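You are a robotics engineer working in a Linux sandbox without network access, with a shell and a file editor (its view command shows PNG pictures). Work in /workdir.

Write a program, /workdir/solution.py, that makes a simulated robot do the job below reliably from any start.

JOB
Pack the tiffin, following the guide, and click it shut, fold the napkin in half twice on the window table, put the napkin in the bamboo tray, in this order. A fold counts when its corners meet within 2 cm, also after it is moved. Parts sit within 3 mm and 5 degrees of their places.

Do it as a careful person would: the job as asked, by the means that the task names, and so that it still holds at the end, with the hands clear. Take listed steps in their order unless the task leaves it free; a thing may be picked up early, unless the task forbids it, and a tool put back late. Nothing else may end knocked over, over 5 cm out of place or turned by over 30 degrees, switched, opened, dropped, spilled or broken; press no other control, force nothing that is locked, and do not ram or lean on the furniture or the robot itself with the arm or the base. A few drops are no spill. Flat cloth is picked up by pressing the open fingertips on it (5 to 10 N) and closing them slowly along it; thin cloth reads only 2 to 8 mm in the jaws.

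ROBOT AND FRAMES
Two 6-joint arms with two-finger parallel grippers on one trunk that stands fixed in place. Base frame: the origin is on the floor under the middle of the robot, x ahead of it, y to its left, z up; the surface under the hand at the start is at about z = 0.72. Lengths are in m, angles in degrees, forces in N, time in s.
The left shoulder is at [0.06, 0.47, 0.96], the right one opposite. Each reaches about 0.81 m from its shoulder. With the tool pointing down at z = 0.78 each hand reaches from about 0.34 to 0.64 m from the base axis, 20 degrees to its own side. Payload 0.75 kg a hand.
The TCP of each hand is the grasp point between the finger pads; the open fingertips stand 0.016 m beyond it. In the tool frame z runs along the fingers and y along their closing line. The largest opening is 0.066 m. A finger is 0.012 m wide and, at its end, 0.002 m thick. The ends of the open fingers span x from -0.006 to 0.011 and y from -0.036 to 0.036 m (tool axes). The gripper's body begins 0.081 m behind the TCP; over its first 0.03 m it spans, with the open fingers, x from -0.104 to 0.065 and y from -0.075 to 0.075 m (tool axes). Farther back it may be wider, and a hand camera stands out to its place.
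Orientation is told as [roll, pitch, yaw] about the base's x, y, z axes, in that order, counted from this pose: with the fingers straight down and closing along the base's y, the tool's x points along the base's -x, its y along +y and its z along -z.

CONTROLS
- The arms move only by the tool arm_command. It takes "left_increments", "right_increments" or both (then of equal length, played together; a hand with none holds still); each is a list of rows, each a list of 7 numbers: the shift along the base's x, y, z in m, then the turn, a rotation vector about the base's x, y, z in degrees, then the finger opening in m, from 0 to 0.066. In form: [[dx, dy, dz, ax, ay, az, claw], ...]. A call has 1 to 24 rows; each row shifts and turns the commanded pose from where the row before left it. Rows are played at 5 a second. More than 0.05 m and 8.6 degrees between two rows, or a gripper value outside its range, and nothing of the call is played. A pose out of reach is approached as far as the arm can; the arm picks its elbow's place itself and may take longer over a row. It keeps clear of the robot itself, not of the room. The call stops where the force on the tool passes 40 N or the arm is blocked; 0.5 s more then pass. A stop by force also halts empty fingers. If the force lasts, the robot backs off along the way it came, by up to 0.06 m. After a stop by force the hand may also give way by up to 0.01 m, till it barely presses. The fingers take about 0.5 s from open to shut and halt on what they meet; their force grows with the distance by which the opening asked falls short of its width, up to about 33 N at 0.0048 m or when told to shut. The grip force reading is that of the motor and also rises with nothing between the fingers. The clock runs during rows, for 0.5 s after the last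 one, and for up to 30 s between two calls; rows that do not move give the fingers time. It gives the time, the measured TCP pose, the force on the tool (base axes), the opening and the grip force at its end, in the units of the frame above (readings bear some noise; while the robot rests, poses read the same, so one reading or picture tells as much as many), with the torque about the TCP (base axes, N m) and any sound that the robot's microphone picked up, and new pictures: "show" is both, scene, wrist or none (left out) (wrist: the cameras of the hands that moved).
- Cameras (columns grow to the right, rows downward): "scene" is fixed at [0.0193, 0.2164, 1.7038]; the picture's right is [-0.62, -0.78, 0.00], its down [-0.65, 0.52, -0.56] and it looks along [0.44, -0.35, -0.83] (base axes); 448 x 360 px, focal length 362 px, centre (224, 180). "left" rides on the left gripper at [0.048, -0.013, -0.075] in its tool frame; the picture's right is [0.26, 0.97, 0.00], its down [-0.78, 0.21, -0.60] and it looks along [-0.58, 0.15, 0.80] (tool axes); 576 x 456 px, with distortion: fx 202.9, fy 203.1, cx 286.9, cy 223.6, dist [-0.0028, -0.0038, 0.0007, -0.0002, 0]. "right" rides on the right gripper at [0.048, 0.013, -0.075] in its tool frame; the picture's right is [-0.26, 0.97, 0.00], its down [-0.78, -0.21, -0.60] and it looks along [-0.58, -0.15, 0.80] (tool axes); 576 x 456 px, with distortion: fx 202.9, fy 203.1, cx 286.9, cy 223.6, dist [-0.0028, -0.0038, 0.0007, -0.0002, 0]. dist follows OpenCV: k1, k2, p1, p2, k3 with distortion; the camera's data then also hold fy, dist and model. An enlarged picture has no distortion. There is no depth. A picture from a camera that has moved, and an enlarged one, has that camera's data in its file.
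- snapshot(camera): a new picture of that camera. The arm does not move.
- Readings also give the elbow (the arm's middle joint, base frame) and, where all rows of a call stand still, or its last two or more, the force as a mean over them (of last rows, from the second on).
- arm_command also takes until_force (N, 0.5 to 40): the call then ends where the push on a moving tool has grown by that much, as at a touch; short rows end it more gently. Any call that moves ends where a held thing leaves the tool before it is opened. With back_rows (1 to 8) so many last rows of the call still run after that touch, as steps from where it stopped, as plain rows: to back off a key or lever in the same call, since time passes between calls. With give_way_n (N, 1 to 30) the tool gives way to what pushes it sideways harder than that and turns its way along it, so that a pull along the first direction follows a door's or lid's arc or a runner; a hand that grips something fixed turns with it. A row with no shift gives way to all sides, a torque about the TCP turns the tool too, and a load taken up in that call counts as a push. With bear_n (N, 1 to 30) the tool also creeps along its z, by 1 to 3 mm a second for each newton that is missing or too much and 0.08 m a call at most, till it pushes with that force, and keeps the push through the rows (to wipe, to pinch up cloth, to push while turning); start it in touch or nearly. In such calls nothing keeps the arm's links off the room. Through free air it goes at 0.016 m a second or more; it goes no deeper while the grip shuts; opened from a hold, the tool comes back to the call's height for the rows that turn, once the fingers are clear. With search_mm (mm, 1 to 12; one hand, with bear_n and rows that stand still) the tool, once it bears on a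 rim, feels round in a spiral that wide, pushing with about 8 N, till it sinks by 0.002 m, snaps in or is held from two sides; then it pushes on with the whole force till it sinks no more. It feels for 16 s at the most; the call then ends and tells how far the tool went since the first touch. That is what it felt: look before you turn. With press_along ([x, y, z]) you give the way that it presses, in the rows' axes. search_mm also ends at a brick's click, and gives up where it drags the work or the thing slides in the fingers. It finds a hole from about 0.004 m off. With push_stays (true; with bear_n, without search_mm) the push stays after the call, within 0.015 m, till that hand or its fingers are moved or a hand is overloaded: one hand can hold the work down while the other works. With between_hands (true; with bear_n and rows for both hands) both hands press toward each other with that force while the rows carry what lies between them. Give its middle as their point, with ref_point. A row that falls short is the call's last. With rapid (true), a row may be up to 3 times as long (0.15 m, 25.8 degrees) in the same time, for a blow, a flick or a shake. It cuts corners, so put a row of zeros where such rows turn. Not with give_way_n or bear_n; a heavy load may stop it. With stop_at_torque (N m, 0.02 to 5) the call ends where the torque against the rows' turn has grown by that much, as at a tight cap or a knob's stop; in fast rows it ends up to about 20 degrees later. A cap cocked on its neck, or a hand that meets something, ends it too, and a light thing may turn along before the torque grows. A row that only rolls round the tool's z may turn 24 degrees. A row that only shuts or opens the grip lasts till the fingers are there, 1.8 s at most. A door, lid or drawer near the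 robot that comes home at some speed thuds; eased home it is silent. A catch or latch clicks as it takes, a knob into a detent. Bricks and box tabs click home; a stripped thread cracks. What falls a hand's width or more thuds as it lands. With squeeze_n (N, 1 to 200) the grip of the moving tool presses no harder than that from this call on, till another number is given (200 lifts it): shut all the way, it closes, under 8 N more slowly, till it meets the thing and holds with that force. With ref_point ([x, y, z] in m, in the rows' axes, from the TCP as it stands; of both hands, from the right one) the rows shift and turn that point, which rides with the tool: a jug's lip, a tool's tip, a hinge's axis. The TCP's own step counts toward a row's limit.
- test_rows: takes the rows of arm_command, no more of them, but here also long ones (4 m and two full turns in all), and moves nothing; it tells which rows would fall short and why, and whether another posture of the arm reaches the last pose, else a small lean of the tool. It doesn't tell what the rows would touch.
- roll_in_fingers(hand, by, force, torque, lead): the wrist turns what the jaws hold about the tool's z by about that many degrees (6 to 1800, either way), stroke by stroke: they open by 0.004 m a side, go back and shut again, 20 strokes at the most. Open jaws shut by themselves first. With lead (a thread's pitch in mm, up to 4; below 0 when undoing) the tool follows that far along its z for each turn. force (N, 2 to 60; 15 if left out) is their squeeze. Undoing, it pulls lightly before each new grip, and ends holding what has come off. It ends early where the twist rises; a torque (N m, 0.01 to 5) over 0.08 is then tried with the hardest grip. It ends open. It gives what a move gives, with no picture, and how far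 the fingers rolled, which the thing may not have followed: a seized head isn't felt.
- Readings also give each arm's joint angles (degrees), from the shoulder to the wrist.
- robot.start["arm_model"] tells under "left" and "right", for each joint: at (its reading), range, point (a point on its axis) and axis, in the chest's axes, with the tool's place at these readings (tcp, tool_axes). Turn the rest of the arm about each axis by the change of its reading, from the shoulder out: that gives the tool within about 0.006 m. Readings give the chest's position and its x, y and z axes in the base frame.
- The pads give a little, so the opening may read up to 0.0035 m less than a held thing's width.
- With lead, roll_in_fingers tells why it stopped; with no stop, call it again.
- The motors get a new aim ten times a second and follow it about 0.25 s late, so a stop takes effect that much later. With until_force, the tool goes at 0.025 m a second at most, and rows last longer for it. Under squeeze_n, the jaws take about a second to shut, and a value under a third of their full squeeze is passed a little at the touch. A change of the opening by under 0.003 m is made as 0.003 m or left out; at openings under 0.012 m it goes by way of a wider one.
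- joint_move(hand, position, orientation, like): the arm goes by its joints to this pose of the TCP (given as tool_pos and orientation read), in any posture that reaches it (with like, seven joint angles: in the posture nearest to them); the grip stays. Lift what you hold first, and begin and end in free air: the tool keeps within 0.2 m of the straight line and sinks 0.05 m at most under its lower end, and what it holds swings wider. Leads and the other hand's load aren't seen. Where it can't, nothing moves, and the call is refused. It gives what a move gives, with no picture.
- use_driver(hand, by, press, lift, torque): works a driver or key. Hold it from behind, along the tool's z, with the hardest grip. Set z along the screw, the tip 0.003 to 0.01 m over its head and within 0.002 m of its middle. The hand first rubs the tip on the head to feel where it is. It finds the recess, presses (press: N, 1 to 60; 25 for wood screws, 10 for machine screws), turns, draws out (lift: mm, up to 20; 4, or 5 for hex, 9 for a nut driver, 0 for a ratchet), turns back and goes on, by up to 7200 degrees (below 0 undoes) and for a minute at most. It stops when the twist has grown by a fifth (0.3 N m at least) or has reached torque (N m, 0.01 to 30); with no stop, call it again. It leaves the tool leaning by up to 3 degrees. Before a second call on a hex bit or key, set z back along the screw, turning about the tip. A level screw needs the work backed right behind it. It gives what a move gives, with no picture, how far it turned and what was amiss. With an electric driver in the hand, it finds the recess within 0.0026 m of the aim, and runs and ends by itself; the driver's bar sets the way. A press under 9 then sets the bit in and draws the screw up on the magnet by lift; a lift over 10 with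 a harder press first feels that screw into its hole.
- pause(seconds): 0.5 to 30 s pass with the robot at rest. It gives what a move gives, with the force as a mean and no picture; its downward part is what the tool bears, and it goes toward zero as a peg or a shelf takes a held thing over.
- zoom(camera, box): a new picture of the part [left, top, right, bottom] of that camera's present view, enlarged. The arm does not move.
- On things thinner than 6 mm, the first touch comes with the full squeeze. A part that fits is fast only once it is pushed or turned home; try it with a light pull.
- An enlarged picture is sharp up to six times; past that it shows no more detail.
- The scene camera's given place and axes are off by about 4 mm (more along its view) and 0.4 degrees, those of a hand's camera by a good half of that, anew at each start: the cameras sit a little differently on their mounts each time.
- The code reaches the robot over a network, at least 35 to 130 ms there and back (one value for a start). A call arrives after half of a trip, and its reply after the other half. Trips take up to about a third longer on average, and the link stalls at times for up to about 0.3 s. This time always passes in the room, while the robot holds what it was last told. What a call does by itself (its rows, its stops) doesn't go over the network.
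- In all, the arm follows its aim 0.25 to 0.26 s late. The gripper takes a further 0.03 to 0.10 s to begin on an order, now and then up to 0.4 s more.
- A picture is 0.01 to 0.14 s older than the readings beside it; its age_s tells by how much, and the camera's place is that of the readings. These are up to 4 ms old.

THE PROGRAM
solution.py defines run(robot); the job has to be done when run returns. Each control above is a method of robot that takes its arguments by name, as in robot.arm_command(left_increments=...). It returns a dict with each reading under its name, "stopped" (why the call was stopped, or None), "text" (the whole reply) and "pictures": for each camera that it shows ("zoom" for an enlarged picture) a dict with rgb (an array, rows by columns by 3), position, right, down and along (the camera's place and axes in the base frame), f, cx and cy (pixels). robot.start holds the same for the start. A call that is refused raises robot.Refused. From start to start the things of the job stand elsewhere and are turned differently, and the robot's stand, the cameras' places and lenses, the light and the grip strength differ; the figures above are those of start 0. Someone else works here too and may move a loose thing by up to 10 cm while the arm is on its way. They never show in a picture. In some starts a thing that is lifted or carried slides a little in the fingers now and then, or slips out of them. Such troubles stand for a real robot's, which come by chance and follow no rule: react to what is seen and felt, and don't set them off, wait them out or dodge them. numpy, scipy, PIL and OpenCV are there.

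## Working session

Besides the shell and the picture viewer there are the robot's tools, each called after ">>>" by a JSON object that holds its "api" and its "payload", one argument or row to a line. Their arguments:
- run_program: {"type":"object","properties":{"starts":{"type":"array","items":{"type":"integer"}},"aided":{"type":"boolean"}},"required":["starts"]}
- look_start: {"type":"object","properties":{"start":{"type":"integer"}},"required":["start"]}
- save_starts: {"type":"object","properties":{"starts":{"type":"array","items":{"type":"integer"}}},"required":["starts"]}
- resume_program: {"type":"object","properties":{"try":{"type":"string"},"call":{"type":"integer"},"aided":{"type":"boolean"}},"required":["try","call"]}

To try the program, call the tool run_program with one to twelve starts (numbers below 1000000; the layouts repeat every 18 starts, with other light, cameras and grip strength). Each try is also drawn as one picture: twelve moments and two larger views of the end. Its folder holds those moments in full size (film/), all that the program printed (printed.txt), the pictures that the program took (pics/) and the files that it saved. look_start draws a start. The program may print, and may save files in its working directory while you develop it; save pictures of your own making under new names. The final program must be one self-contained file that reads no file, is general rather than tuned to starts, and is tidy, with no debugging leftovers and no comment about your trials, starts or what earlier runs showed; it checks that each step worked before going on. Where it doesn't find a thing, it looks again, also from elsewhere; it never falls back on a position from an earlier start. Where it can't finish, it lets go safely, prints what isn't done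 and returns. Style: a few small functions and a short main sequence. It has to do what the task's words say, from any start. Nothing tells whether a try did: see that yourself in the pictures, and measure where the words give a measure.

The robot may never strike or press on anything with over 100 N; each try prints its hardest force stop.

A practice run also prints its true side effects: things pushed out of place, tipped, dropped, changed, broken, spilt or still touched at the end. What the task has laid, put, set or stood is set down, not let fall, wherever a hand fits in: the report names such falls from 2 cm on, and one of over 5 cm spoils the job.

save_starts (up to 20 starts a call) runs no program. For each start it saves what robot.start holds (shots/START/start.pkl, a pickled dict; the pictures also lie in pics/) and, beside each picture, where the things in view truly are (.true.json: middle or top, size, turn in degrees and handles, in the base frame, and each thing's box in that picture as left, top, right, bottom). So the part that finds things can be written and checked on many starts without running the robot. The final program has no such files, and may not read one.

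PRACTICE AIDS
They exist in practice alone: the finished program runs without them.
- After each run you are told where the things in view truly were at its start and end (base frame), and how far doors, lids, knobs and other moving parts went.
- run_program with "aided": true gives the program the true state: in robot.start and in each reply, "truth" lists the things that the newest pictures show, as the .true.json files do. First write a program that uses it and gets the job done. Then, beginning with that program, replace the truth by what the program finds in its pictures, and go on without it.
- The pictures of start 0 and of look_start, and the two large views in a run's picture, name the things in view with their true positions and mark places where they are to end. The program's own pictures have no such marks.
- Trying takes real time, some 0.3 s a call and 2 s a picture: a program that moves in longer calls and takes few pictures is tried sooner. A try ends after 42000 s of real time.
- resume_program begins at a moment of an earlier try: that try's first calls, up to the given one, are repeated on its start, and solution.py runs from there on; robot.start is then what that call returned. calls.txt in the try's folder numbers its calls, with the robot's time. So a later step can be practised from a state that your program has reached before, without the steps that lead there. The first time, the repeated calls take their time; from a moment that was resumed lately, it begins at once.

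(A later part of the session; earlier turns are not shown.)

>>> {"api": "run_program", "payload": {
  "starts": [3,5,7,11,14,18,23,26],
  "aided": true
}}

```text
start 3: the program ran to its end; ended at 416 s after 281 calls; force stops 0; side effects: none; picture: runs/151_start3/film.png
truly, at the start (base frame, m): yellow rice tin middle [0.53, -0.465, 0.752], turned -90.0 degrees; roti roll middle [0.294, -0.465, 0.739], turned 0.0 degrees; roti roll middle [0.354, -0.465, 0.739], turned 0.0 degrees; roti roll middle [0.426, -0.442, 0.739], turned 148.0 degrees; laddoo sweet middle [0.501, -0.255, 0.747], turned -90.0 degrees; laddoo sweet middle [0.501, -0.33, 0.747], turned -90.0 degrees; laddoo sweet middle [0.593, -0.206, 0.747], turned 36.0 degrees; laddoo sweet middle [0.569, -0.33, 0.747], turned -90.0 degrees; red tiffin tin middle [0.335, -0.602, 0.752], turned -90.0 degrees; green tiffin tin middle [0.42, -0.728, 0.755], turned -90.0 degrees; tiffin lid middle [0.52, -0.615, 0.744], turned -90.0 degrees; napkin middle [0.433, 0.092, 0.72], its own corners [[0.309, 0.237, 0.721], [0.288, -0.022, 0.721], [0.55, -0.046, 0.721], [0.571, 0.213, 0.722]], 100% lying open; window table top [0.605, -0.45, 0.72], turned -90.0 degrees; tray top [0.367, -0.265, 0.733], turned -88.0 degrees; bamboo tray middle [0.367, -0.265, 0.739], turned -88.0 degrees; blue board middle [0.435, -0.49, 0.724], turned -90.0 degrees
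truly, at the end (base frame, m): yellow rice tin middle [0.53, -0.465, 0.752], turned -90.0 degrees; roti roll middle [0.294, -0.465, 0.739], turned 0.0 degrees; roti roll middle [0.354, -0.465, 0.739], turned 0.0 degrees; roti roll middle [0.426, -0.442, 0.739], turned 148.0 degrees; laddoo sweet middle [0.501, -0.255, 0.747], turned -90.0 degrees; laddoo sweet middle [0.501, -0.33, 0.747], turned -90.0 degrees; laddoo sweet middle [0.593, -0.206, 0.747], turned 35.0 degrees; laddoo sweet middle [0.569, -0.33, 0.747], turned -90.0 degrees; red tiffin tin middle [0.335, -0.602, 0.752], turned -90.0 degrees; green tiffin tin middle [0.42, -0.728, 0.755], turned -90.0 degrees; tiffin lid middle [0.52, -0.615, 0.744], turned -90.0 degrees; napkin middle [0.371, -0.273, 0.737], its own corners [[0.302, -0.218, 0.735], [0.304, -0.212, 0.734], [0.328, -0.198, 0.734], [0.302, -0.224, 0.735]], 28% lying open; window table top [0.605, -0.45, 0.72], turned -90.0 degrees; tray top [0.367, -0.265, 0.733], turned -88.0 degrees; bamboo tray middle [0.367, -0.265, 0.739], turned -88.0 degrees; blue board middle [0.435, -0.49, 0.724], turned -90.0 degrees
near 0.219 box [437,94] -5 [257,260] l+1r+2 w 3.3 1.9 <l+2,32> <r+7,46> hang [-40,-2] 
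  F1 [[17,5],[14,-28]]
box [129,266] table 300 0.0 9 slid [2,4] face 1.9 [22,7] back [[14,-4],[1,-28]] end 6   !! t=245.9 ['right hand out of reach, approached as far as the arm can: row 3 (row 3: joint 2 at its end (1 is at the shoul']
w1.9 far [447,160] -60 d [85,12] moved [7,-4] b20 set [[-15,13,22],[-20,12,10]] up [[-1,8,0],[-12,9,1]] 
  F2 [[-1,9,0],[-12,8,1]] MAX 31
box [358,159] 137 [132,138] table 300 0.0 8 slid [9,-6] slid [5,-3] face 3.0 M33 before M32 passed 2.2 M34 tray [0,-1] 0.89 laid M33 TRAY [[-12,15,1],[-18,15,1]] MAX 37 [4,-8,-2] 0.28 t=411

start 5: the program ran to its end; ended at 455 s after 305 calls; force stops 0; side effects: none; picture: runs/151_start5/film.png
truly, at the start (base frame, m): yellow rice tin middle [0.549, -0.444, 0.752], turned -105.0 degrees; roti roll middle [0.294, -0.465, 0.739], turned 0.0 degrees; roti roll middle [0.353, -0.445, 0.739], turned -95.0 degrees; roti roll middle [0.414, -0.465, 0.739], turned 0.0 degrees; laddoo sweet middle [0.514, -0.217, 0.747], turned 164.0 degrees; laddoo sweet middle [0.501, -0.33, 0.747], turned -90.0 degrees; laddoo sweet middle [0.569, -0.255, 0.747], turned -90.0 degrees; laddoo sweet middle [0.599, -0.312, 0.747], turned -76.0 degrees; red tiffin tin middle [0.335, -0.602, 0.752], turned -90.0 degrees; green tiffin tin middle [0.42, -0.728, 0.755], turned -90.0 degrees; tiffin lid middle [0.52, -0.615, 0.744], turned -90.0 degrees; napkin middle [0.371, 0.098, 0.72], its own corners [[0.254, 0.249, 0.721], [0.221, -0.009, 0.721], [0.481, -0.046, 0.721], [0.514, 0.212, 0.722]], 100% lying open; window table top [0.605, -0.45, 0.72], turned -90.0 degrees; tray top [0.367, -0.292, 0.733], turned -90.0 degrees; bamboo tray middle [0.367, -0.292, 0.739], turned -90.0 degrees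; blue board middle [0.435, -0.49, 0.724], turned -90.0 degrees
truly, at the end (base frame, m): yellow rice tin middle [0.549, -0.444, 0.752], turned -105.0 degrees; roti roll middle [0.294, -0.465, 0.739], turned 0.0 degrees; roti roll middle [0.353, -0.445, 0.739], turned -95.0 degrees; roti roll middle [0.414, -0.465, 0.739], turned 0.0 degrees; laddoo sweet middle [0.514, -0.217, 0.747], turned 164.0 degrees; laddoo sweet middle [0.501, -0.33, 0.747], turned -90.0 degrees; laddoo sweet middle [0.569, -0.255, 0.747], turned -90.0 degrees; laddoo sweet middle [0.599, -0.312, 0.747], turned -76.0 degrees; red tiffin tin middle [0.335, -0.602, 0.752], turned -90.0 degrees; green tiffin tin middle [0.42, -0.728, 0.755], turned -90.0 degrees; tiffin lid middle [0.52, -0.615, 0.744], turned -90.0 degrees; napkin middle [0.353, -0.287, 0.738], its own corners [[0.296, -0.225, 0.741], [0.302, -0.219, 0.737], [0.3, -0.22, 0.74], [0.298, -0.224, 0.741]], 27% lying open; window table top [0.605, -0.45, 0.72], turned -90.0 degrees; tray top [0.367, -0.292, 0.733], turned -90.0 degrees; bamboo tray middle [0.367, -0.292, 0.739], turned -90.0 degrees; blue board middle [0.435, -0.49, 0.724], turned -90.0 degrees
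near 0.219 box [376,102] -7 [258,256] l-0r+1 w 2.2 2.6 <l+0,34> <r-1,34> hang [-2,-6] 
  F1 [[0,-2],[-2,2]]
box [131,259] table 300 1.0 17 slid [-8,2] face 1.9 [15,16] back [[-2,-3],[0,4]] end 6   !! t=250.1 ['right hand out of reach, approached as far as the arm can: row 1 (row 1: joint 2 at its end (1 is at the shoul']
  !! t=258.6 ['stopped in row 1 (right hand): the held thing left the tool; the commanded pose is now the measured one']
w0.0 end 5   !! t=274.6 ['right hand out of reach, approached as far as the arm can: row 1 (row 1: joint 2 at its end (1 is at the shoul']
w2.1 far [442,181] -48 d [86,17] far [442,184] -44 d [51,11] moved [6,-1] b19 set [[-25,9,14],[-21,6,18]] up [[-2,4,1],[-1,-1,1]] 
  F2 [[-2,3,1],[0,0,1]] MAX 5
box [362,179] 139 [129,134] table 300 1.0 13 slid [-3,-4] slid [3,-3] face 7.0 M32 before M32 passed 2.7 M33 tray [0,-5] 0.90 laid M29 TRAY [[-6,5,3],[-5,3,3]] MAX 9 [-14,5,-1] 0.27 t=450

start 7: the program ran to its end; ended at 445 s after 308 calls; force stops 0; side effects: none; picture: runs/151_start7/film.png
truly, at the start (base frame, m): yellow rice tin middle [0.525, -0.463, 0.752], turned -90.0 degrees; roti roll middle [0.289, -0.462, 0.739], turned 0.0 degrees; roti roll middle [0.339, -0.478, 0.739], turned -157.0 degrees; roti roll middle [0.409, -0.462, 0.739], turned 0.0 degrees; laddoo sweet middle [0.497, -0.253, 0.747], turned -90.0 degrees; laddoo sweet middle [0.497, -0.328, 0.747], turned -90.0 degrees; laddoo sweet middle [0.565, -0.253, 0.747], turned -90.0 degrees; laddoo sweet middle [0.565, -0.328, 0.747], turned -90.0 degrees; red tiffin tin middle [0.329, -0.599, 0.752], turned -90.0 degrees; green tiffin tin middle [0.414, -0.725, 0.755], turned -90.0 degrees; tiffin lid middle [0.514, -0.613, 0.744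], turned -90.0 degrees; napkin middle [0.403, 0.103, 0.72], its own corners [[0.305, 0.267, 0.721], [0.24, 0.015, 0.721], [0.494, -0.054, 0.721], [0.559, 0.198, 0.722]], 100% lying open; window table top [0.605, -0.45, 0.72], turned -90.0 degrees; tray top [0.363, -0.289, 0.733], turned -90.0 degrees; blue board middle [0.43, -0.488, 0.724], turned -90.0 degrees; bamboo tray middle [0.363, -0.289, 0.739], turned -90.0 degrees
truly, at the end (base frame, m): yellow rice tin middle [0.525, -0.463, 0.752], turned -90.0 degrees; roti roll middle [0.289, -0.462, 0.739], turned 0.0 degrees; roti roll middle [0.339, -0.478, 0.739], turned -157.0 degrees; roti roll middle [0.409, -0.462, 0.739], turned 0.0 degrees; laddoo sweet middle [0.497, -0.253, 0.747], turned -90.0 degrees; laddoo sweet middle [0.497, -0.328, 0.747], turned -90.0 degrees; laddoo sweet middle [0.565, -0.253, 0.747], turned -90.0 degrees; laddoo sweet middle [0.565, -0.328, 0.747], turned -90.0 degrees; red tiffin tin middle [0.329, -0.599, 0.752], turned -90.0 degrees; green tiffin tin middle [0.414, -0.725, 0.755], turned -90.0 degrees; tiffin lid middle [0.514, -0.613, 0.744], turned -90.0 degrees; napkin middle [0.367, -0.298, 0.74], its own corners [[0.307, -0.238, 0.747], [0.334, -0.248, 0.733], [0.314, -0.223, 0.736], [0.315, -0.236, 0.748]], 24% lying open; window table top [0.605, -0.45, 0.72], turned -90.0 degrees; tray top [0.363, -0.289, 0.733], turned -90.0 degrees; bamboo tray middle [0.363, -0.289, 0.739], turned -90.0 degrees; blue board middle [0.43, -0.488, 0.724], turned -90.0 degrees
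near 0.216 box [409,103] -15 [259,258] l-6r-0 l+8 l+2 w 3.3 3.0 <l+2,33> <r-1,33> hang [-2,-11] 
  F1 [[-1,-6],[-3,4]]
box [132,259] table 298 0.5 9 slid [-10,1] face 1.9 [14,16] back [[-3,-4],[0,4]] end 6   !! t=278.4 ['right hand out of reach, approached as far as the arm can: row 1 (row 1: joint 2 at its end (1 is at the shoul']
w1.9 far [451,187] -42 d [70,5] moved [12,4] b19 set [[-21,6,16],[-20,1,20]] up [[-14,0,0],[-9,-7,1]] 
  F2 [[-15,0,0],[-9,-7,1]] MAX 16
box [381,161] 155 [138,133] table 298 0.0 8 slid [-6,2] face 3.0 M19 before M26 passed 3.0 M35 tray [1,-4] 1.00 laid M32 TRAY [[-3,17,13],[-1,9,14]] MAX 32 [4,-9,1] 0.24 t=440

start 11: the program ran to its end; ended at 436 s after 289 calls; force stops 0; side effects: none; picture: runs/151_start11/film.png
truly, at the start (base frame, m): yellow rice tin middle [0.526, -0.451, 0.752], turned -93.0 degrees; roti roll middle [0.298, -0.412, 0.739], turned 3.0 degrees; roti roll middle [0.35, -0.441, 0.739], turned -3.0 degrees; roti roll middle [0.411, -0.468, 0.739], turned -149.0 degrees; laddoo sweet middle [0.513, -0.22, 0.747], turned 91.0 degrees; laddoo sweet middle [0.508, -0.284, 0.747], turned -31.0 degrees; laddoo sweet middle [0.577, -0.244, 0.747], turned -93.0 degrees; laddoo sweet middle [0.572, -0.319, 0.747], turned -93.0 degrees; red tiffin tin middle [0.323, -0.577, 0.752], turned -93.0 degrees; green tiffin tin middle [0.401, -0.708, 0.755], turned -93.0 degrees; tiffin lid middle [0.507, -0.601, 0.744], turned -93.0 degrees; napkin middle [0.433, 0.131, 0.72], its own corners [[0.308, 0.275, 0.721], [0.289, 0.016, 0.721], [0.551, -0.006, 0.721], [0.57, 0.253, 0.722]], 100% lying open; window table top [0.605, -0.45, 0.72], turned -90.0 degrees; tray top [0.373, -0.269, 0.733],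 turned -93.0 degrees; blue board middle [0.429, -0.471, 0.724], turned -93.0 degrees; bamboo tray middle [0.373, -0.269, 0.739], turned -93.0 degrees
truly, at the end (base frame, m): yellow rice tin middle [0.526, -0.451, 0.752], turned -93.0 degrees; roti roll middle [0.298, -0.412, 0.739], turned 3.0 degrees; roti roll middle [0.35, -0.441, 0.739], turned -3.0 degrees; roti roll middle [0.411, -0.468, 0.739], turned -149.0 degrees; laddoo sweet middle [0.513, -0.22, 0.747], turned 91.0 degrees; laddoo sweet middle [0.508, -0.284, 0.747], turned -31.0 degrees; laddoo sweet middle [0.577, -0.244, 0.747], turned -93.0 degrees; laddoo sweet middle [0.572, -0.319, 0.747], turned -93.0 degrees; red tiffin tin middle [0.323, -0.577, 0.752], turned -93.0 degrees; green tiffin tin middle [0.401, -0.708, 0.755], turned -93.0 degrees; tiffin lid middle [0.507, -0.601, 0.744], turned -93.0 degrees; napkin middle [0.374, -0.281, 0.737], its own corners [[0.318, -0.207, 0.734], [0.334, -0.207, 0.734], [0.353, -0.203, 0.734], [0.322, -0.21, 0.734]], 29% lying open; window table top [0.605, -0.45, 0.72], turned -90.0 degrees; tray top [0.373, -0.269, 0.733], turned -93.0 degrees; bamboo tray middle [0.373, -0.269, 0.739], turned -93.0 degrees; blue board middle [0.429, -0.471, 0.724], turned -93.0 degrees
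near 0.212 box [440,128] -5 [260,260] l+0r+2 w 2.4 3.5 <l-0,30> <r+2,42> hang [-23,-9] 
  F1 [[10,-5],[6,-13]]
box [129,265] table 295 0.0 18 slid [-1,2] face 1.9 [16,7] back [[6,-7],[1,-14]] end 3   !! t=253.3 ['right hand out of reach, approached as far as the arm can: row 1 (row 1: joint 2 at its end (1 is at the shoul']
w2.1 far [446,158] -54 d [107,17] far [446,159] -54 d [51,12] moved [-1,-13] b20 set [[-24,30,19],[-24,24,10]] up [[-4,25,6],[-5,16,0]] 
  F2 [[-4,25,0],[-5,17,0]] MAX 34
box [359,173] 124 [132,140] table 295 0.0 15 slid [-3,10] slid [-1,2] face 4.2 M35 before M35 passed 3.0 M36 tray [1,-4] 0.78 laid M33 TRAY [[-4,25,0],[-6,21,0]] MAX 35 [1,-12,-2] 0.29 t=432

start 14: the program ran to its end; ended at 459 s after 301 calls; force stops 0; side effects: none; picture: runs/151_start14/film.png
truly, at the start (base frame, m): yellow rice tin middle [0.58, -0.415, 0.752], turned -90.0 degrees; roti roll middle [0.344, -0.415, 0.739], turned 0.0 degrees; roti roll middle [0.401, -0.389, 0.739], turned -39.0 degrees; roti roll middle [0.464, -0.415, 0.739], turned 0.0 degrees; laddoo sweet middle [0.551, -0.205, 0.747], turned -90.0 degrees; laddoo sweet middle [0.551, -0.28, 0.747], turned -90.0 degrees; laddoo sweet middle [0.622, -0.187, 0.747], turned -172.0 degrees; laddoo sweet middle [0.607, -0.252, 0.747], turned 122.0 degrees; red tiffin tin middle [0.385, -0.552, 0.752], turned -90.0 degrees; green tiffin tin middle [0.47, -0.678, 0.755], turned -90.0 degrees; tiffin lid middle [0.57, -0.565, 0.744], turned -90.0 degrees; napkin middle [0.516, 0.141, 0.72], its own corners [[0.357, 0.246, 0.721], [0.407, -0.009, 0.721], [0.666, 0.039, 0.721], [0.615, 0.294, 0.722]], 100% lying open; tray top [0.417, -0.242, 0.733], turned -90.0 degrees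; blue board middle [0.485, -0.44, 0.724], turned -90.0 degrees; bamboo tray middle [0.417, -0.242, 0.739], turned -90.0 degrees
truly, at the end (base frame, m): yellow rice tin middle [0.58, -0.415, 0.752], turned -90.0 degrees; roti roll middle [0.344, -0.415, 0.739], turned 0.0 degrees; roti roll middle [0.401, -0.389, 0.739], turned -39.0 degrees; roti roll middle [0.464, -0.415, 0.739], turned 0.0 degrees; laddoo sweet middle [0.551, -0.205, 0.747], turned -90.0 degrees; laddoo sweet middle [0.551, -0.28, 0.747], turned -90.0 degrees; laddoo sweet middle [0.622, -0.187, 0.747], turned -172.0 degrees; laddoo sweet middle [0.607, -0.252, 0.747], turned 122.0 degrees; red tiffin tin middle [0.385, -0.552, 0.752], turned -90.0 degrees; green tiffin tin middle [0.47, -0.678, 0.755], turned -90.0 degrees; tiffin lid middle [0.57, -0.565, 0.744], turned -90.0 degrees; napkin middle [0.408, -0.271, 0.742], its own corners [[0.365, -0.367, 0.73], [0.357, -0.191, 0.734], [0.36, -0.183, 0.735], [0.36, -0.185, 0.736]], 33% lying open; tray top [0.417, -0.242, 0.733], turned -90.0 degrees; bamboo tray middle [0.417, -0.242, 0.739], turned -90.0 degrees; blue board middle [0.485, -0.44, 0.724], turned -90.0 degrees
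near 0.270 box [516,140] 11 [262,255] box [425,79] 8 [255,259] l-1r-2 w 2.8 2.4 <l-4,42> <r+0,30> hang [-2,0] 
  F1 [[6,11],[7,2]]
box [134,265] table 351 0.5 8 slid [-12,6] face 1.6 [15,9] back [[10,7],[7,-2]] end -1 w4.0 far [437,152] -54 d [105,6] far [437,151] -54 d [56,12] moved [3,-1] b20 set [[-15,-5,23],[-18,6,16]] up [[-79,-33,8],[8,-3,11]] 
  F2 [[-79,-35,7],[9,-3,14]] MAX 94
box [361,138] 146 [126,137] table 352 1.0 8 slid [6,-5] slid [5,-3] face 2.4 M98 before M240 passed 2.0 M237 tray [-3,-5] 0.87 laid M180 TRAY [[-180,-4,-4],[2,-2,2]] MAX 184 [-9,-29,3] 0.33 t=454

start 18: the program ran to its end; ended at 412 s after 263 calls; force stops 0; side effects: none; picture: runs/151_start18/film.png
truly, at the start (base frame, m): yellow rice tin middle [0.53, -0.465, 0.752], turned -90.0 degrees; roti roll middle [0.294, -0.465, 0.739], turned 0.0 degrees; roti roll middle [0.437, -0.562, 0.739], turned -176.0 degrees; roti roll middle [0.414, -0.465, 0.739], turned 0.0 degrees; laddoo sweet middle [0.501, -0.255, 0.747], turned -90.0 degrees; laddoo sweet middle [0.496, -0.31, 0.747], turned 172.0 degrees; laddoo sweet middle [0.563, -0.206, 0.747], turned -82.0 degrees; laddoo sweet middle [0.587, -0.339, 0.747], turned 156.0 degrees; red tiffin tin middle [0.335, -0.602, 0.752], turned -90.0 degrees; green tiffin tin middle [0.42, -0.728, 0.755], turned -90.0 degrees; tiffin lid middle [0.52, -0.615, 0.744], turned -90.0 degrees; napkin middle [0.421, 0.065, 0.72], its own corners [[0.334, 0.235, 0.721], [0.253, -0.012, 0.721], [0.502, -0.097, 0.721], [0.582, 0.15, 0.722]], 100% lying open; tray top [0.367, -0.292, 0.733], turned -90.0 degrees; bamboo tray middle [0.367, -0.292, 0.739], turned -90.0 degrees; blue board middle [0.435, -0.49, 0.724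], turned -90.0 degrees
truly, at the end (base frame, m): yellow rice tin middle [0.53, -0.465, 0.752], turned -90.0 degrees; roti roll middle [0.294, -0.465, 0.739], turned 0.0 degrees; roti roll middle [0.437, -0.562, 0.739], turned -176.0 degrees; roti roll middle [0.414, -0.465, 0.739], turned 0.0 degrees; laddoo sweet middle [0.501, -0.255, 0.747], turned -90.0 degrees; laddoo sweet middle [0.496, -0.31, 0.747], turned 172.0 degrees; laddoo sweet middle [0.563, -0.206, 0.747], turned -82.0 degrees; laddoo sweet middle [0.587, -0.339, 0.747], turned 156.0 degrees; red tiffin tin middle [0.335, -0.602, 0.752], turned -90.0 degrees; green tiffin tin middle [0.42, -0.728, 0.755], turned -90.0 degrees; tiffin lid middle [0.52, -0.615, 0.744], turned -90.0 degrees; napkin middle [0.363, -0.295, 0.739], its own corners [[0.308, -0.234, 0.734], [0.315, -0.219, 0.734], [0.315, -0.22, 0.735], [0.323, -0.226, 0.737]], 27% lying open; tray top [0.367, -0.292, 0.733], turned -90.0 degrees; bamboo tray middle [0.367, -0.292, 0.739], turned -90.0 degrees; blue board middle [0.435, -0.49, 0.724], turned -90.0 degrees
near 0.212 box [425,64] -18 [255,259] l-2r-1 w 1.7 2.3 <l+1,33> <r-1,33> hang [-2,-11] 
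  F1 [[-3,-8],[-4,1]]
box [132,270] table 298 0.0 15 slid [1,4] face 2.0 [11,14] back [[-6,-6],[-2,4]] end 6   !! t=252.4 ['right hand out of reach, approached as far as the arm can: row 1 (row 1: joint 2 at its end (1 is at the shoul']
w2.0 far [417,158] -52 d [90,-11] moved [2,-4] b20 set [[-25,5,17],[-22,-5,18]] up [[-9,4,1],[-3,-10,2]] 
  F2 [[-9,4,1],[-3,-9,2]] MAX 15
box [334,169] 128 [134,133] table 298 0.0 12 slid [2,2] face 2.6 M18 before M21 passed 3.0 M17 tray [0,-5] 1.00 laid M16 TRAY [[-15,7,0],[-6,-8,3]] MAX 17 [-4,-3,0] 0.27 t=407

start 23: the program ran to its end; ended at 427 s after 300 calls; force stops 0; side effects: none; picture: runs/151_start23/film.png
truly, at the start (base frame, m): yellow rice tin middle [0.549, -0.444, 0.752], turned -105.0 degrees; roti roll middle [0.294, -0.465, 0.739], turned 0.0 degrees; roti roll middle [0.353, -0.445, 0.739], turned -95.0 degrees; roti roll middle [0.414, -0.465, 0.739], turned 0.0 degrees; laddoo sweet middle [0.514, -0.217, 0.747], turned 164.0 degrees; laddoo sweet middle [0.501, -0.33, 0.747], turned -90.0 degrees; laddoo sweet middle [0.569, -0.255, 0.747], turned -90.0 degrees; laddoo sweet middle [0.599, -0.312, 0.747], turned -76.0 degrees; red tiffin tin middle [0.335, -0.602, 0.752], turned -90.0 degrees; green tiffin tin middle [0.42, -0.728, 0.755], turned -90.0 degrees; tiffin lid middle [0.52, -0.615, 0.744], turned -90.0 degrees; napkin middle [0.371, 0.098, 0.72], its own corners [[0.254, 0.249, 0.721], [0.221, -0.009, 0.721], [0.481, -0.046, 0.721], [0.514, 0.212, 0.722]], 100% lying open; window table top [0.605, -0.45, 0.72], turned -90.0 degrees; tray top [0.367, -0.292, 0.733], turned -90.0 degrees; bamboo tray middle [0.367, -0.292, 0.739], turned -90.0 degrees; blue board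 middle [0.435, -0.49, 0.724], turned -90.0 degrees
truly, at the end (base frame, m): yellow rice tin middle [0.549, -0.444, 0.752], turned -105.0 degrees; roti roll middle [0.294, -0.465, 0.739], turned 0.0 degrees; roti roll middle [0.353, -0.445, 0.739], turned -95.0 degrees; roti roll middle [0.414, -0.465, 0.739], turned 0.0 degrees; laddoo sweet middle [0.514, -0.217, 0.747], turned 164.0 degrees; laddoo sweet middle [0.501, -0.33, 0.747], turned -90.0 degrees; laddoo sweet middle [0.569, -0.255, 0.747], turned -90.0 degrees; laddoo sweet middle [0.599, -0.312, 0.747], turned -76.0 degrees; red tiffin tin middle [0.335, -0.602, 0.752], turned -90.0 degrees; green tiffin tin middle [0.42, -0.728, 0.755], turned -90.0 degrees; tiffin lid middle [0.52, -0.615, 0.744], turned -90.0 degrees; napkin middle [0.365, -0.296, 0.739], its own corners [[0.316, -0.229, 0.736], [0.316, -0.262, 0.734], [0.328, -0.219, 0.734], [0.325, -0.225, 0.734]], 25% lying open; window table top [0.605, -0.45, 0.72], turned -90.0 degrees; tray top [0.367, -0.292, 0.733], turned -90.0 degrees; bamboo tray middle [0.367, -0.292, 0.739], turned -90.0 degrees; blue board middle [0.435, -0.49, 0.724], turned -90.0 degrees
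near 0.220 box [377,104] -7 [258,256] l-3r-0 l+4 l+1 w 1.6 2.0 <l+1,33> <r-1,33> hang [-1,-9] 
  F1 [[0,-5],[-4,0]]
box [132,258] table 302 0.5 17 slid [-7,-2] face 2.0 [14,15] back [[-4,-5],[-3,2]] end 6   !! t=276.5 ['right hand out of reach, approached as far as the arm can: row 1 (row 1: joint 2 at its end (1 is at the shoul']
w8.4 far [443,164] -49 d [99,6] far [443,165] -46 d [54,10] moved [5,-1] b19 set [[-23,10,14],[-20,4,18]] up [[-12,11,2],[-4,4,1]] 
  F2 [[-11,11,0],[-4,5,2]] MAX 16
box [365,158] 139 [129,136] table 302 0.5 14 slid [1,6] face 2.8 M20 before M25 passed 2.4 M43 tray [0,-4] 0.96 laid M40 TRAY [[11,6,2],[16,-3,0]] MAX 45 [-2,-4,0] 0.25 t=423

start 26: the program ran to its end; ended at 270 s after 172 calls; force stops 0; side effects: tf napkin is still touched; picture: runs/151_start26/film.png
truly, at the start (base frame, m): yellow rice tin middle [0.53, -0.465, 0.752], turned -90.0 degrees; roti roll middle [0.286, -0.484, 0.739], turned 3.0 degrees; roti roll middle [0.354, -0.465, 0.739], turned 0.0 degrees; roti roll middle [0.414, -0.465, 0.739], turned 0.0 degrees; laddoo sweet middle [0.456, -0.22, 0.747], turned -20.0 degrees; laddoo sweet middle [0.501, -0.33, 0.747], turned -90.0 degrees; laddoo sweet middle [0.566, -0.212, 0.747], turned 37.0 degrees; laddoo sweet middle [0.534, -0.274, 0.747], turned 173.0 degrees; red tiffin tin middle [0.335, -0.602, 0.752], turned -90.0 degrees; green tiffin tin middle [0.42, -0.728, 0.755], turned -90.0 degrees; tiffin lid middle [0.52, -0.615, 0.744], turned -90.0 degrees; napkin middle [0.398, 0.098, 0.72], its own corners [[0.26, 0.229, 0.721], [0.266, -0.031, 0.721], [0.529, -0.029, 0.721], [0.523, 0.231, 0.722]], 100% lying open; tray top [0.314, -0.304, 0.733], turned -88.0 degrees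; bamboo tray middle [0.314, -0.304, 0.739], turned -88.0 degrees; blue board middle [0.435, -0.49, 0.724], turned -90.0 degrees
truly, at the end (base frame, m): yellow rice tin middle [0.53, -0.465, 0.752], turned -90.0 degrees; roti roll middle [0.286, -0.484, 0.739], turned 3.0 degrees; roti roll middle [0.354, -0.465, 0.739], turned 0.0 degrees; roti roll middle [0.414, -0.465, 0.739], turned 0.0 degrees; laddoo sweet middle [0.456, -0.22, 0.747], turned -20.0 degrees; laddoo sweet middle [0.501, -0.33, 0.747], turned -90.0 degrees; laddoo sweet middle [0.566, -0.212, 0.747], turned 37.0 degrees; laddoo sweet middle [0.534, -0.274, 0.747], turned 173.0 degrees; red tiffin tin middle [0.335, -0.602, 0.752], turned -90.0 degrees; green tiffin tin middle [0.42, -0.728, 0.755], turned -90.0 degrees; tiffin lid middle [0.52, -0.615, 0.744], turned -90.0 degrees; napkin middle [0.354, 0.205, 0.731], its own corners [[0.424, 0.231, 0.776], [0.446, 0.197, 0.721], [0.447, 0.197, 0.722], [0.421, 0.228, 0.776]], 29% lying open; tray top [0.314, -0.304, 0.733], turned -88.0 degrees
near 0.216 box [408,96] 1 [255,258] l-1r-2 w 2.8 2.8 <l-0,32> <r-1,34> hang [-4,-6] 
  F1 [[1,-4],[0,1]]
box [131,260] table 297 0.0 22 slid [-9,4] face 2.0 [15,17] back [[-3,-4],[1,1]] end 10   !! t=251.4 ['right hand out of reach, approached as far as the arm can: row 1 (row 1: joint 2 at its end (1 is at the shoul']
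w1.8 MISHAP the napkin's far corner is not in sight
TROUBLE stop
```

```bash
cd /workdir && python3 -c "
import cv2,numpy as np
ims=[cv2.imread('runs/151_start%d/m.png'%s) for s in (7,23,5)]
out=[]
for im in ims:
    t=[im[224*i:224*i+224,280*j:280*j+280] for i in range(im.shape[0]//224) for j in range(5)]
    t=[x for x in t if x.any()]; out.append(np.hstack(t[-5:]))
im=cv2.imread('runs/151_start14/m.png'); t=[im[224*i:224*i+224,280*j:280*j+280] for i in range(im.shape[0]//224) for j in range(5)]; out.append(np.hstack([t[i] for i in (2,4,5,6,7)]))
cv2.imwrite('v/a.png',np.vstack(out))"
```

```text
(no output)
```

View /workdir/v/a.png

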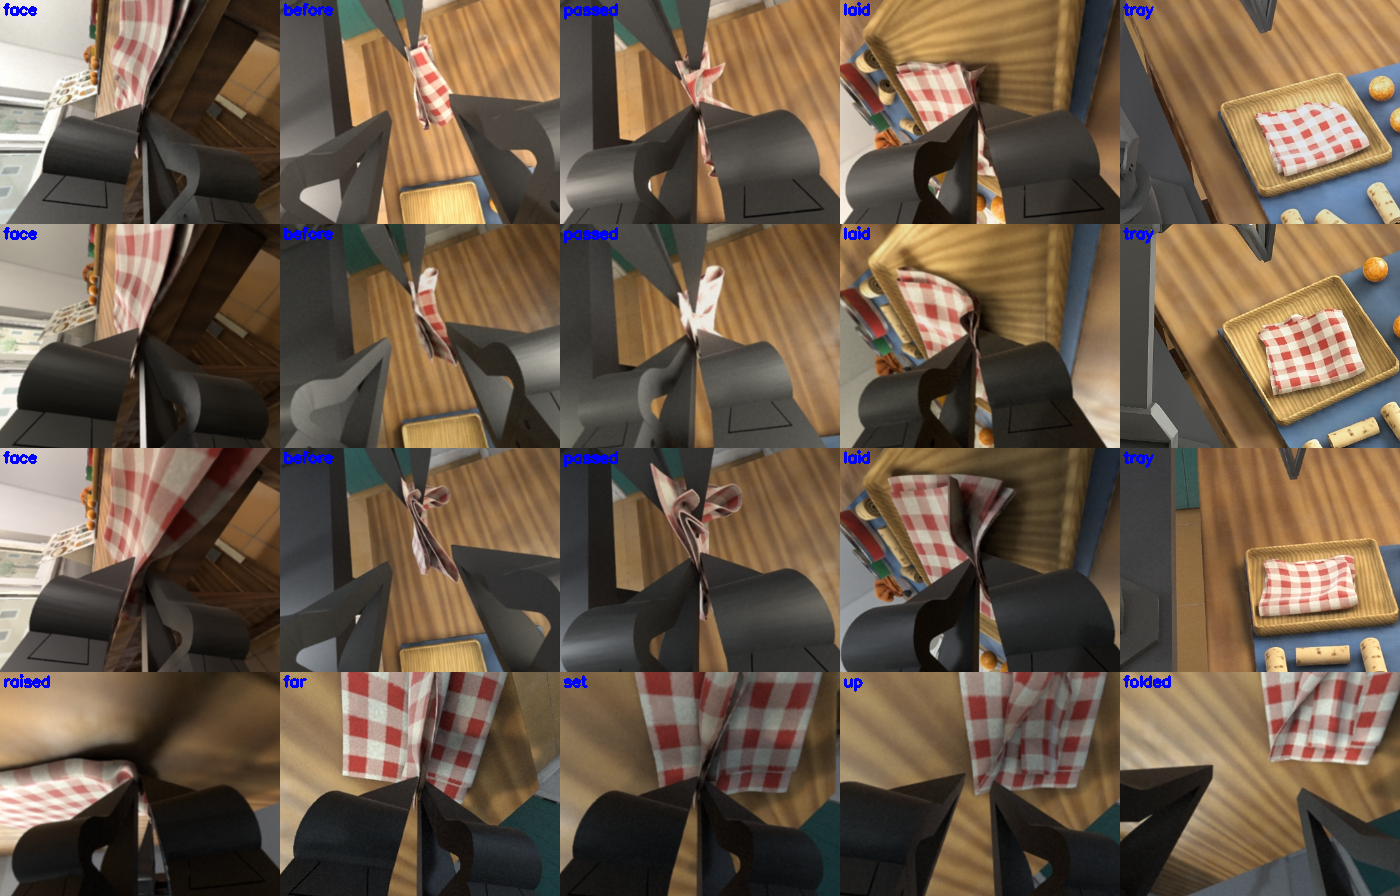

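```bash
cd /workdir && for f in runs/1[1-5]*/printed.txt; do l=$(tr '\n' ' ' < $f | grep -o "\] [lr][-+][0-9].*F1 \[\[[-0-9,]*\],\[[-0-9,]*\]\]" | sed 's/!! t=[0-9.]* \[[^]]*\]//g; s/~[^ ]* //g' | tr -s ' ' | cut -c3-170); [ -n "$l" ] && echo "$(echo $f | cut -d/ -f2) $l"; done
```

```text
129_start11 l+2r-1 w 2.1 1.9 <l-0,31> <r-1,32> hang [-3,-9] F1 [[0,-2],[-2,2]]
129_start14 l-2r-4 r+5 r+1 w 2.8 2.0 <l-6,46> <r+1,30> hang [-3,7] F1 [[12,20],[11,3]]
129_start18 l-3r+1 l+2 w 1.7 1.7 <l+1,33> <r-0,32> hang [-1,-10] F1 [[-4,-8],[-4,10]]
129_start23 l-4r+3 l+2r-2 w 2.4 2.0 <l+4,35> <r-1,33> hang [-1,-12] F1 [[-3,-8],[-4,3]]
129_start26 l-3r+0 l+2 w 3.2 2.2 <l+1,33> <r-1,34> hang [-1,-6] F1 [[3,-1],[-1,0]]
129_start3 l+1r+2 w 2.2 1.9 <l+1,34> <r-1,32> hang [-1,-7] F1 [[1,-4],[-2,0]]
129_start5 l-2r+0 w 3.0 2.2 <l-0,34> <r-1,34> hang [-3,-6] F1 [[0,0],[0,5]]
129_start7 l+0r-0 w 3.3 1.9 <l-1,33> <r+0,32> hang [-4,-9] F1 [[-2,-5],[-3,3]]
151_start11 l+0r+2 w 2.4 3.5 <l-0,30> <r+2,42> hang [-23,-9] F1 [[10,-5],[6,-13]]
151_start14 l-1r-2 w 2.8 2.4 <l-4,42> <r+0,30> hang [-2,0] F1 [[6,11],[7,2]]
151_start18 l-2r-1 w 1.7 2.3 <l+1,33> <r-1,33> hang [-2,-11] F1 [[-3,-8],[-4,1]]
151_start23 l-3r-0 l+4 l+1 w 1.6 2.0 <l+1,33> <r-1,33> hang [-1,-9] F1 [[0,-5],[-4,0]]
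151_start26 l-1r-2 w 2.8 2.8 <l-0,32> <r-1,34> hang [-4,-6] F1 [[1,-4],[0,1]]
151_start3 l+1r+2 w 3.3 1.9 <l+2,32> <r+7,46> hang [-40,-2] F1 [[17,5],[14,-28]]
151_start5 l-0r+1 w 2.2 2.6 <l+0,34> <r-1,34> hang [-2,-6] F1 [[0,-2],[-2,2]]
151_start7 l-6r-0 l+8 l+2 w 3.3 3.0 <l+2,33> <r-1,33> hang [-2,-11] F1 [[-1,-6],[-3,4]]
```

```bash
cd /workdir && cat an14.py | head -30; cat > an19.py <<'E'
import sys,pickle
exec(open('lib.py').read()); DEBUG=lambda *a:0
exec(open('t_common.py').read())
exec(open('an14.py').read().split('if __name__')[0])
E
python3 - <<'E'
import pickle
st=pickle.load(open('/workdir/runs/151_start26/state.pkl','rb'))
print([(l['tag'],l['side']) for l in st['log']][-8:])
E
```

```text
import pickle,numpy as np,runpy,sys,cv2
G=runpy.run_path('lib.py'); globals().update({k:v for k,v in G.items() if not k.startswith('__')}); D=np.radians
np.set_printoptions(suppress=True,precision=1)
import re
def load(run):
    st=pickle.load(open('runs/%s/state.pkl'%run,'rb'))
    class Rb: start=dict(pickle.load(open('shots/10/start.pkl','rb')),arm_model=st['model'])
    A={s:Arm(Rb,s) for s in('left','right')}
    for s in A: A[s].offsets,A[s].mount=st[s[0].upper()]
    def view(e):
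        arm=A[e['side']]; arm.q,arm.width=e['q'],e['width']; return View(e['pic'],arm),arm
    return st['log'],view
def cs(e): return np.array([o for o in e['truth'] if o['name']=='napkin'][0]['own_corners'])
def rect(v,p,s,t,marks=(),tag=''):
    way=SECOND_WAY; ahead=heading(way); out=heading(way+np.pi/2)
    S,T=np.arange(*s,.0005),np.arange(*t,.0005); grid=at(p,TABLE_Z+.001)+S[None,:,None]*ahead+T[:,None,None]*out
    im=np.ascontiguousarray(sample(v.rgb,v.project(grid))[...,::-1].clip(0,255).astype(np.uint8))
    for m,c in marks: cv2.drawMarker(im,(int(((m-p)@ahead-s[0])*2000),int(((m-p)@out-t[0])*2000)),c,markerSize=10)
    cv2.putText(im,tag,(3,14),0,.45,(255,0,0),1); return im
if __name__=='__main__':
  a,b,c=[],[],[]; ahead=heading(SECOND_WAY); out=heading(SECOND_WAY+np.pi/2); B=np.array([ahead,out])
  for run in sys.argv[1:]:
    log,view=load(run); i=[k for k,e in enumerate(log) if e['tag']=='raised'][0]; j=[k for k,e in enumerate(log) if e['tag']=='set'][0]
    v,arm=view(log[i-1]); end=at(arm.tip-.035*ahead,TABLE_Z)
    def h(t):
        try: return round(1e3*hem(v,end+t*out,-ahead))
        except Mishap: return None
    a.append(rect(v,end,(-.04,.075),(-.04,.06),[(end,(255,0,0))],run[-7:]))
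    far=np.r_[eval(re.search(r'far (\[.*?\])',open('runs/%s/printed.txt'%run).read())[1]),720]/1e3
    v,arm=view(log[j-1]); c1=cs(log[j-1]); k=c1[:,2].argsort()[:2]; b.append(rect(v,far,(-.07,.045),(-.08,.03),[(far,(255,0,0))]))
[('', 'left'), ('', 'left'), ('face', 'left'), ('', 'right'), ('raised', 'right'), ('', 'left'), ('', 'left'), ('', 'left')]
```

```bash
cd /workdir && cat > an19.py <<'E'
from an14 import *
ims=[]
for s in (3,5,7,11,14,18,23,26):
    log,view=load('151_start%d'%s); i=[k for k,e in enumerate(log) if e['tag']=='raised'][-1]; j=([k for k,e in enumerate(log) if e['tag']=='set']+[len(log)])[0]
    for e in log[i+1:j]:
        v,arm=view(e); c=cs(e); true=c[c[:,2].argsort()[:2]].mean(0); way=SECOND_WAY
        pts=Cloth([v],arm.tip+.08*heading(way),.1).points; g=at(pts[(pts@heading(way+np.pi/4)[:2]).argmax()],TABLE_Z)
        try: f,w=find_corner(v,g,way,1); r=((f-true)[:2]*1e3,round(np.degrees(w)))
        except Mishap as m: r='no'
        print(s,(g-true)[:2]*1e3,r,'d %.0f h %.0f'%((true-arm.tip)@heading(way)*1e3,arm.tip[2]*1e3-720))
        if r=='no': ims.append(cv2.resize(v.rgb[...,::-1].astype(np.uint8),(345,273)))
if ims: cv2.imwrite('v/a.png',np.hstack(ims[:4]))
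E
python3 an19.py
```

```text
3 [ 3.8 13.1] (array([ 7.3, -9.1]), -58) d 92 h 68
3 [ 5.4 15.3] (array([15.8, -0.7]), -60) d 76 h 55
3 [ 5.2 14.4] no d 45 h 38
5 [1.6 2.5] (array([3. , 2.4]), -48) d 80 h 70
5 [2.5 2.7] (array([3.1, 4.8]), -44) d 48 h 39
7 [4.5 0.1] no d 76 h 70
7 [ 4.2 -0.1] (array([ 5.6, -0.1]), -43) d 64 h 56
7 [ 3.8 -0.3] no d 46 h 37
11 [  3.4 -11. ] (array([14.5, -4.3]), -54) d 93 h 69
11 [  2.6 -10.6] (array([14.8, -2. ]), -53) d 40 h 39
14 [-0.2  1.7] (array([-0.4,  0.3]), -54) d 104 h 70
14 [-0.5  0.1] (array([ 0.1, -0.7]), -54) d 54 h 39
18 [ 0.5 -0.7] (array([-1.7, -1.2]), -53) d 90 h 69
18 [ 0.8 -0.8] no d 51 h 39
23 [3.3 3.3] (array([4.6, 1.8]), -49) d 95 h 69
23 [3.1 3.5] (array([4.5, 4.9]), -45) d 51 h 38
26 [ -3.1 -11.5] no d 71 h 69
26 [ -2.6 -10.2] no d 54 h 57
26 [ 0.8 -6.2] no d 39 h 41
```

```bash
cd /workdir && cp src/70_napkin.py old/70_napkin_L.py && python3 - <<'E'
s=open('src/70_napkin.py').read()
def rep(a,b):
    global s
    assert a in s,a
    s=s.replace(a,b)
rep("SHORT, WIDE = 0.022, 0.003                     # how far before its mark, and how far outward, that corner is let go",
    "SHORT = 0.018                                  # how far before its mark that corner is let go")
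a=s.index("LOOKS = "); b=s.index("APART, SET_Z"); s=s[:a]+s[b:]
rep("(0.107, 0.1, 0.6))   #","(0.107, 0.1, 0.6), (0.08, 0.07, 0.25))   #")
rep("np.array([0.40, 0.0, 0.94]), 0.003, 0.010,","np.array([0.40, 0.0, 0.94]), 0.003, 0.013,")
a=s.index("    start, back = left.tip"); b=s.index('    DEBUG("set"')
s=s[:a]+'''    start, back, way = left.tip, -heading(way - 0.15), way - 0.08
    through(*[(start + length * back, height, lean) for length, height, lean in LIFT])
    for inward, height in ((0, 0.07), (INSET, 0.038), (INSET, SET_Z)):
        view = look(left)
        points = Cloth([view], left.tip + 0.08 * heading(way), 0.1).points
        if not len(points):
            raise Mishap("the napkin's far corner is not in sight")
        far = at(points[(points @ heading(way + np.pi / 4)[:2]).argmax()], TABLE_Z)
        way = weave(view, beside(far, way, -0.04, 0.04), way) if height > SET_Z else way
        DEBUG("far", far, way)
        spot = beside(far, way, SET_Z - SHORT - height, inward)
        settle(hem_poses(left, right, spot + height * UP, way, BACK - 1.7 * (height - SET_Z)), 0.002 + height / 20)
'''+s[b:]
# fold 1
rep("poses, left.opening, right.opening = line_ends(left, right, box), 0.04, 0.04","poses, left.opening, right.opening = line_ends(left, right, box), RIDGE, RIDGE")
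rep("            arm.grip(0.04)\n    raise Mishap(\"the napkin is not in the fingers\")","            arm.grip(RIDGE)\n    raise Mishap(\"the napkin is not in the fingers\")")
rep("TABLE_EDGE = 0.22 ","RIDGE = 0.035                                  # the cloth taken up in a pinch\nTABLE_EDGE = 0.22 ")
rep("for tolerance in (0.0025, 0.003, 0.004, CHECKS):","for tolerance in (0.003, 0.0035, 0.004, CHECKS):")
rep("""        aims = {arm: aims[arm] for arm in pinch_layer(aims)}
""","""        pinch_layer(aims)
        aims = {arm: aim for arm, aim in aims.items() if arm.width < 0.0008 or gathered(arm, red) > 0.039}
""")
rep("""        lift_off(aims, 0.016)
        for arm in aims:
            arm.grip(RIDGE)
""","""        stroke(dict.fromkeys(aims, np.arange(0.012, 0.05, 0.006)))
        lift_off(aims, 0.016)
        for arm in aims:
            arm.grip(RIDGE)
""")
rep('''pinch up a single layer; give the hands that got none."""''','''pinch up a single layer."""''')
rep('''    return [arm for arm in arms if arm.width < 0.0008]
''','''

def gathered(arm, red):
    """How much cloth a pinch has taken up, by the stripes on both sides of it."""
    view = look(arm)
    behind, ahead = (wrap(stripes(view, arm.tip + side * 0.04 * red, red, 0.021) - side * 0.056, CHECKS) for side in (-1, 1))
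    DEBUG("gathered", arm, behind, ahead)
    return 0.032 + ahead - behind
''')
rep('''            DEBUG("pinched", red)\n''','')
rep("    return arm.width > 0.0005\n","    return 0.0005 < arm.width < 0.003 or arm.width > 0.006\n")
rep("""            return
        arm.move(arm.pos + 0.03 * UP)
""","""            return
        arm.grip(0.03, 3)
        arm.move(arm.pos + 0.03 * UP)
""")
rep("""left.tip + BESIDE * down - 0.013 * inward, left.rot @ turn([0, np.pi / 2, 0])
    right.opening = 0.046""","""left.tip + BESIDE * down - 0.004 * inward, left.rot @ turn([0, np.pi / 2, 0])
    right.opening = OPEN""")
rep("STUB + DEEPER, 0.036), way)","STUB + DEEPER, 0.027), way)")
rep("right.grip(0.0, 4, squeeze_n=200)","right.grip(0.0, 6, squeeze_n=200)")
open('src/70_napkin.py','w').write(s)
s=open('t_h.py').read()
a=s.index("        if tag=='pinched':"); b=s.index("        if tag=='see'")
s=s[:a]+"        if tag=='gathered': return p('<%s%+.0f,%.0f>'%(a[0].side[0],(a[1]+a[2])/2*1e3,(.032+a[2]-a[1])*1e3))\n"+s[b:]
rep("if tag=='far': add(d.log[-1]['pic']['rgb'][20:360,75:500],tag); c","if tag=='far': c")
rep(",'d',m([(a[0]-L.tip)@heading(a[1]+x) for x in(0,np.pi/2)]))",",'d%.0f'%((a[0]-L.tip)@heading(a[1])*1e3))")
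rep("def __init__(s,*a): pass","def __init__(s,*a): s.points=np.array([[.438,.17]])")
rep("stripes=lambda *a:0,","stripes=lambda *a:0,gathered=lambda *a:0,")
open('t_h.py','w').write(s)
E
cat t_common.py t_h.py t55.py > t.py; ./build.sh t.py; DRY=1 python3 dry.py 10 | tail -22 | cut -c1-130; grep -n "hands" dry.py
```

```text
  [near! call 86 hands 14 trunk 9 table 31]
  [near! call 87 hands 14 trunk 10 table 31]
  [near! call 88 hands 14 trunk 9 table 33]
  [near! call 89 hands 15 trunk 9 table 33]
  [near! call 90 hands 15 trunk 11 table 32]
  [near! call 91 hands 15 trunk 20 table 32]
  [near! call 92 hands 15 trunk 24 table 40]
  [near! call 93 hands 17 trunk 8 table 47]
far l [373,239,791] q[33 35 91  6 74 57] l21 r [293,208,811] q[ 73  63  40 -13  40  62] l38 
  [near! call 94 hands 21 trunk 7 table 99]
far l [404,243,790] q[30 39 83  5 78 56] l21 r [321,206,795] q[69 63 43 -2 32 53] l41 
  [near! call 96 hands 19 trunk 36 table 70]
far l [405,208,758] q[34 48 74  5 81 60] l23 r [322,171,763] q[ 70  63  46 -15  38  59] l34 
set l [418,180,727] q[37 59 59  4 87 64] l25 r [336,143,731] q[ 67  60  60 -14  25  58] l35 
up l [436,145,756] q[38 63 44  6 96 65] l23 r [350,111,764] q[ 65  51  71 -11  22  53] l36 
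folded l [445,163,808] q[38 36 83  0 60 64] l1 r [345,32,826] q[61 32 94 -6 17 46] l36 
survey [351,201,720] [365,195,720] 115
face l [385,303,722] q[ -7  56 116  84  75 -83] l74 r [309,-329,952] q[ 29 -10 119   0  71  57] l0 
passed l [401,0,941] q[ 44  27  83  43  47 -70] l43 r [401,-11,936] q[41 25 90 53 43 98] l47 
laid l [311,330,950] q[ 29 -10 119   0  71  57] l0 r [338,-240,743] q[ 53  46  90 -24  78  65] l39 
stowed l [311,330,950] q[ 29 -10 119   0  71  57] l0 r [339,-201,874] q[ 55  36  79 -22  98  58] l39 
dry ok 294.00000000000017 165
37:        if (worst<[.02,.008,.008]).any(): print('  [near! call %d hands %.0f trunk %.0f table %.0f]'%(s.calls,*np.minimum(worst*1e3,99)))
```

```bash
cd /workdir && sed -i 's/gathered(arm, red) > 0.039}/abs(gathered(arm, red) - 0.032) > 0.007}/' src/70_napkin.py && sed -i 's/gathered=lambda \*a:0,/gathered=lambda *a:.032,/' t_h.py && cat t_common.py t_h.py t55.py > t.py; ./build.sh t.py; DRY=1 Y=.35 NEAR=.28 python3 dry.py 10 | tail -2 | cut -c1-130
```

```text
stowed l [311,330,951] q[ 29 -10 119   0  71  57] l0 r [339,-201,874] q[ 55  36  79 -22  98  58] l39 
dry ok 295.00000000000034 167
```

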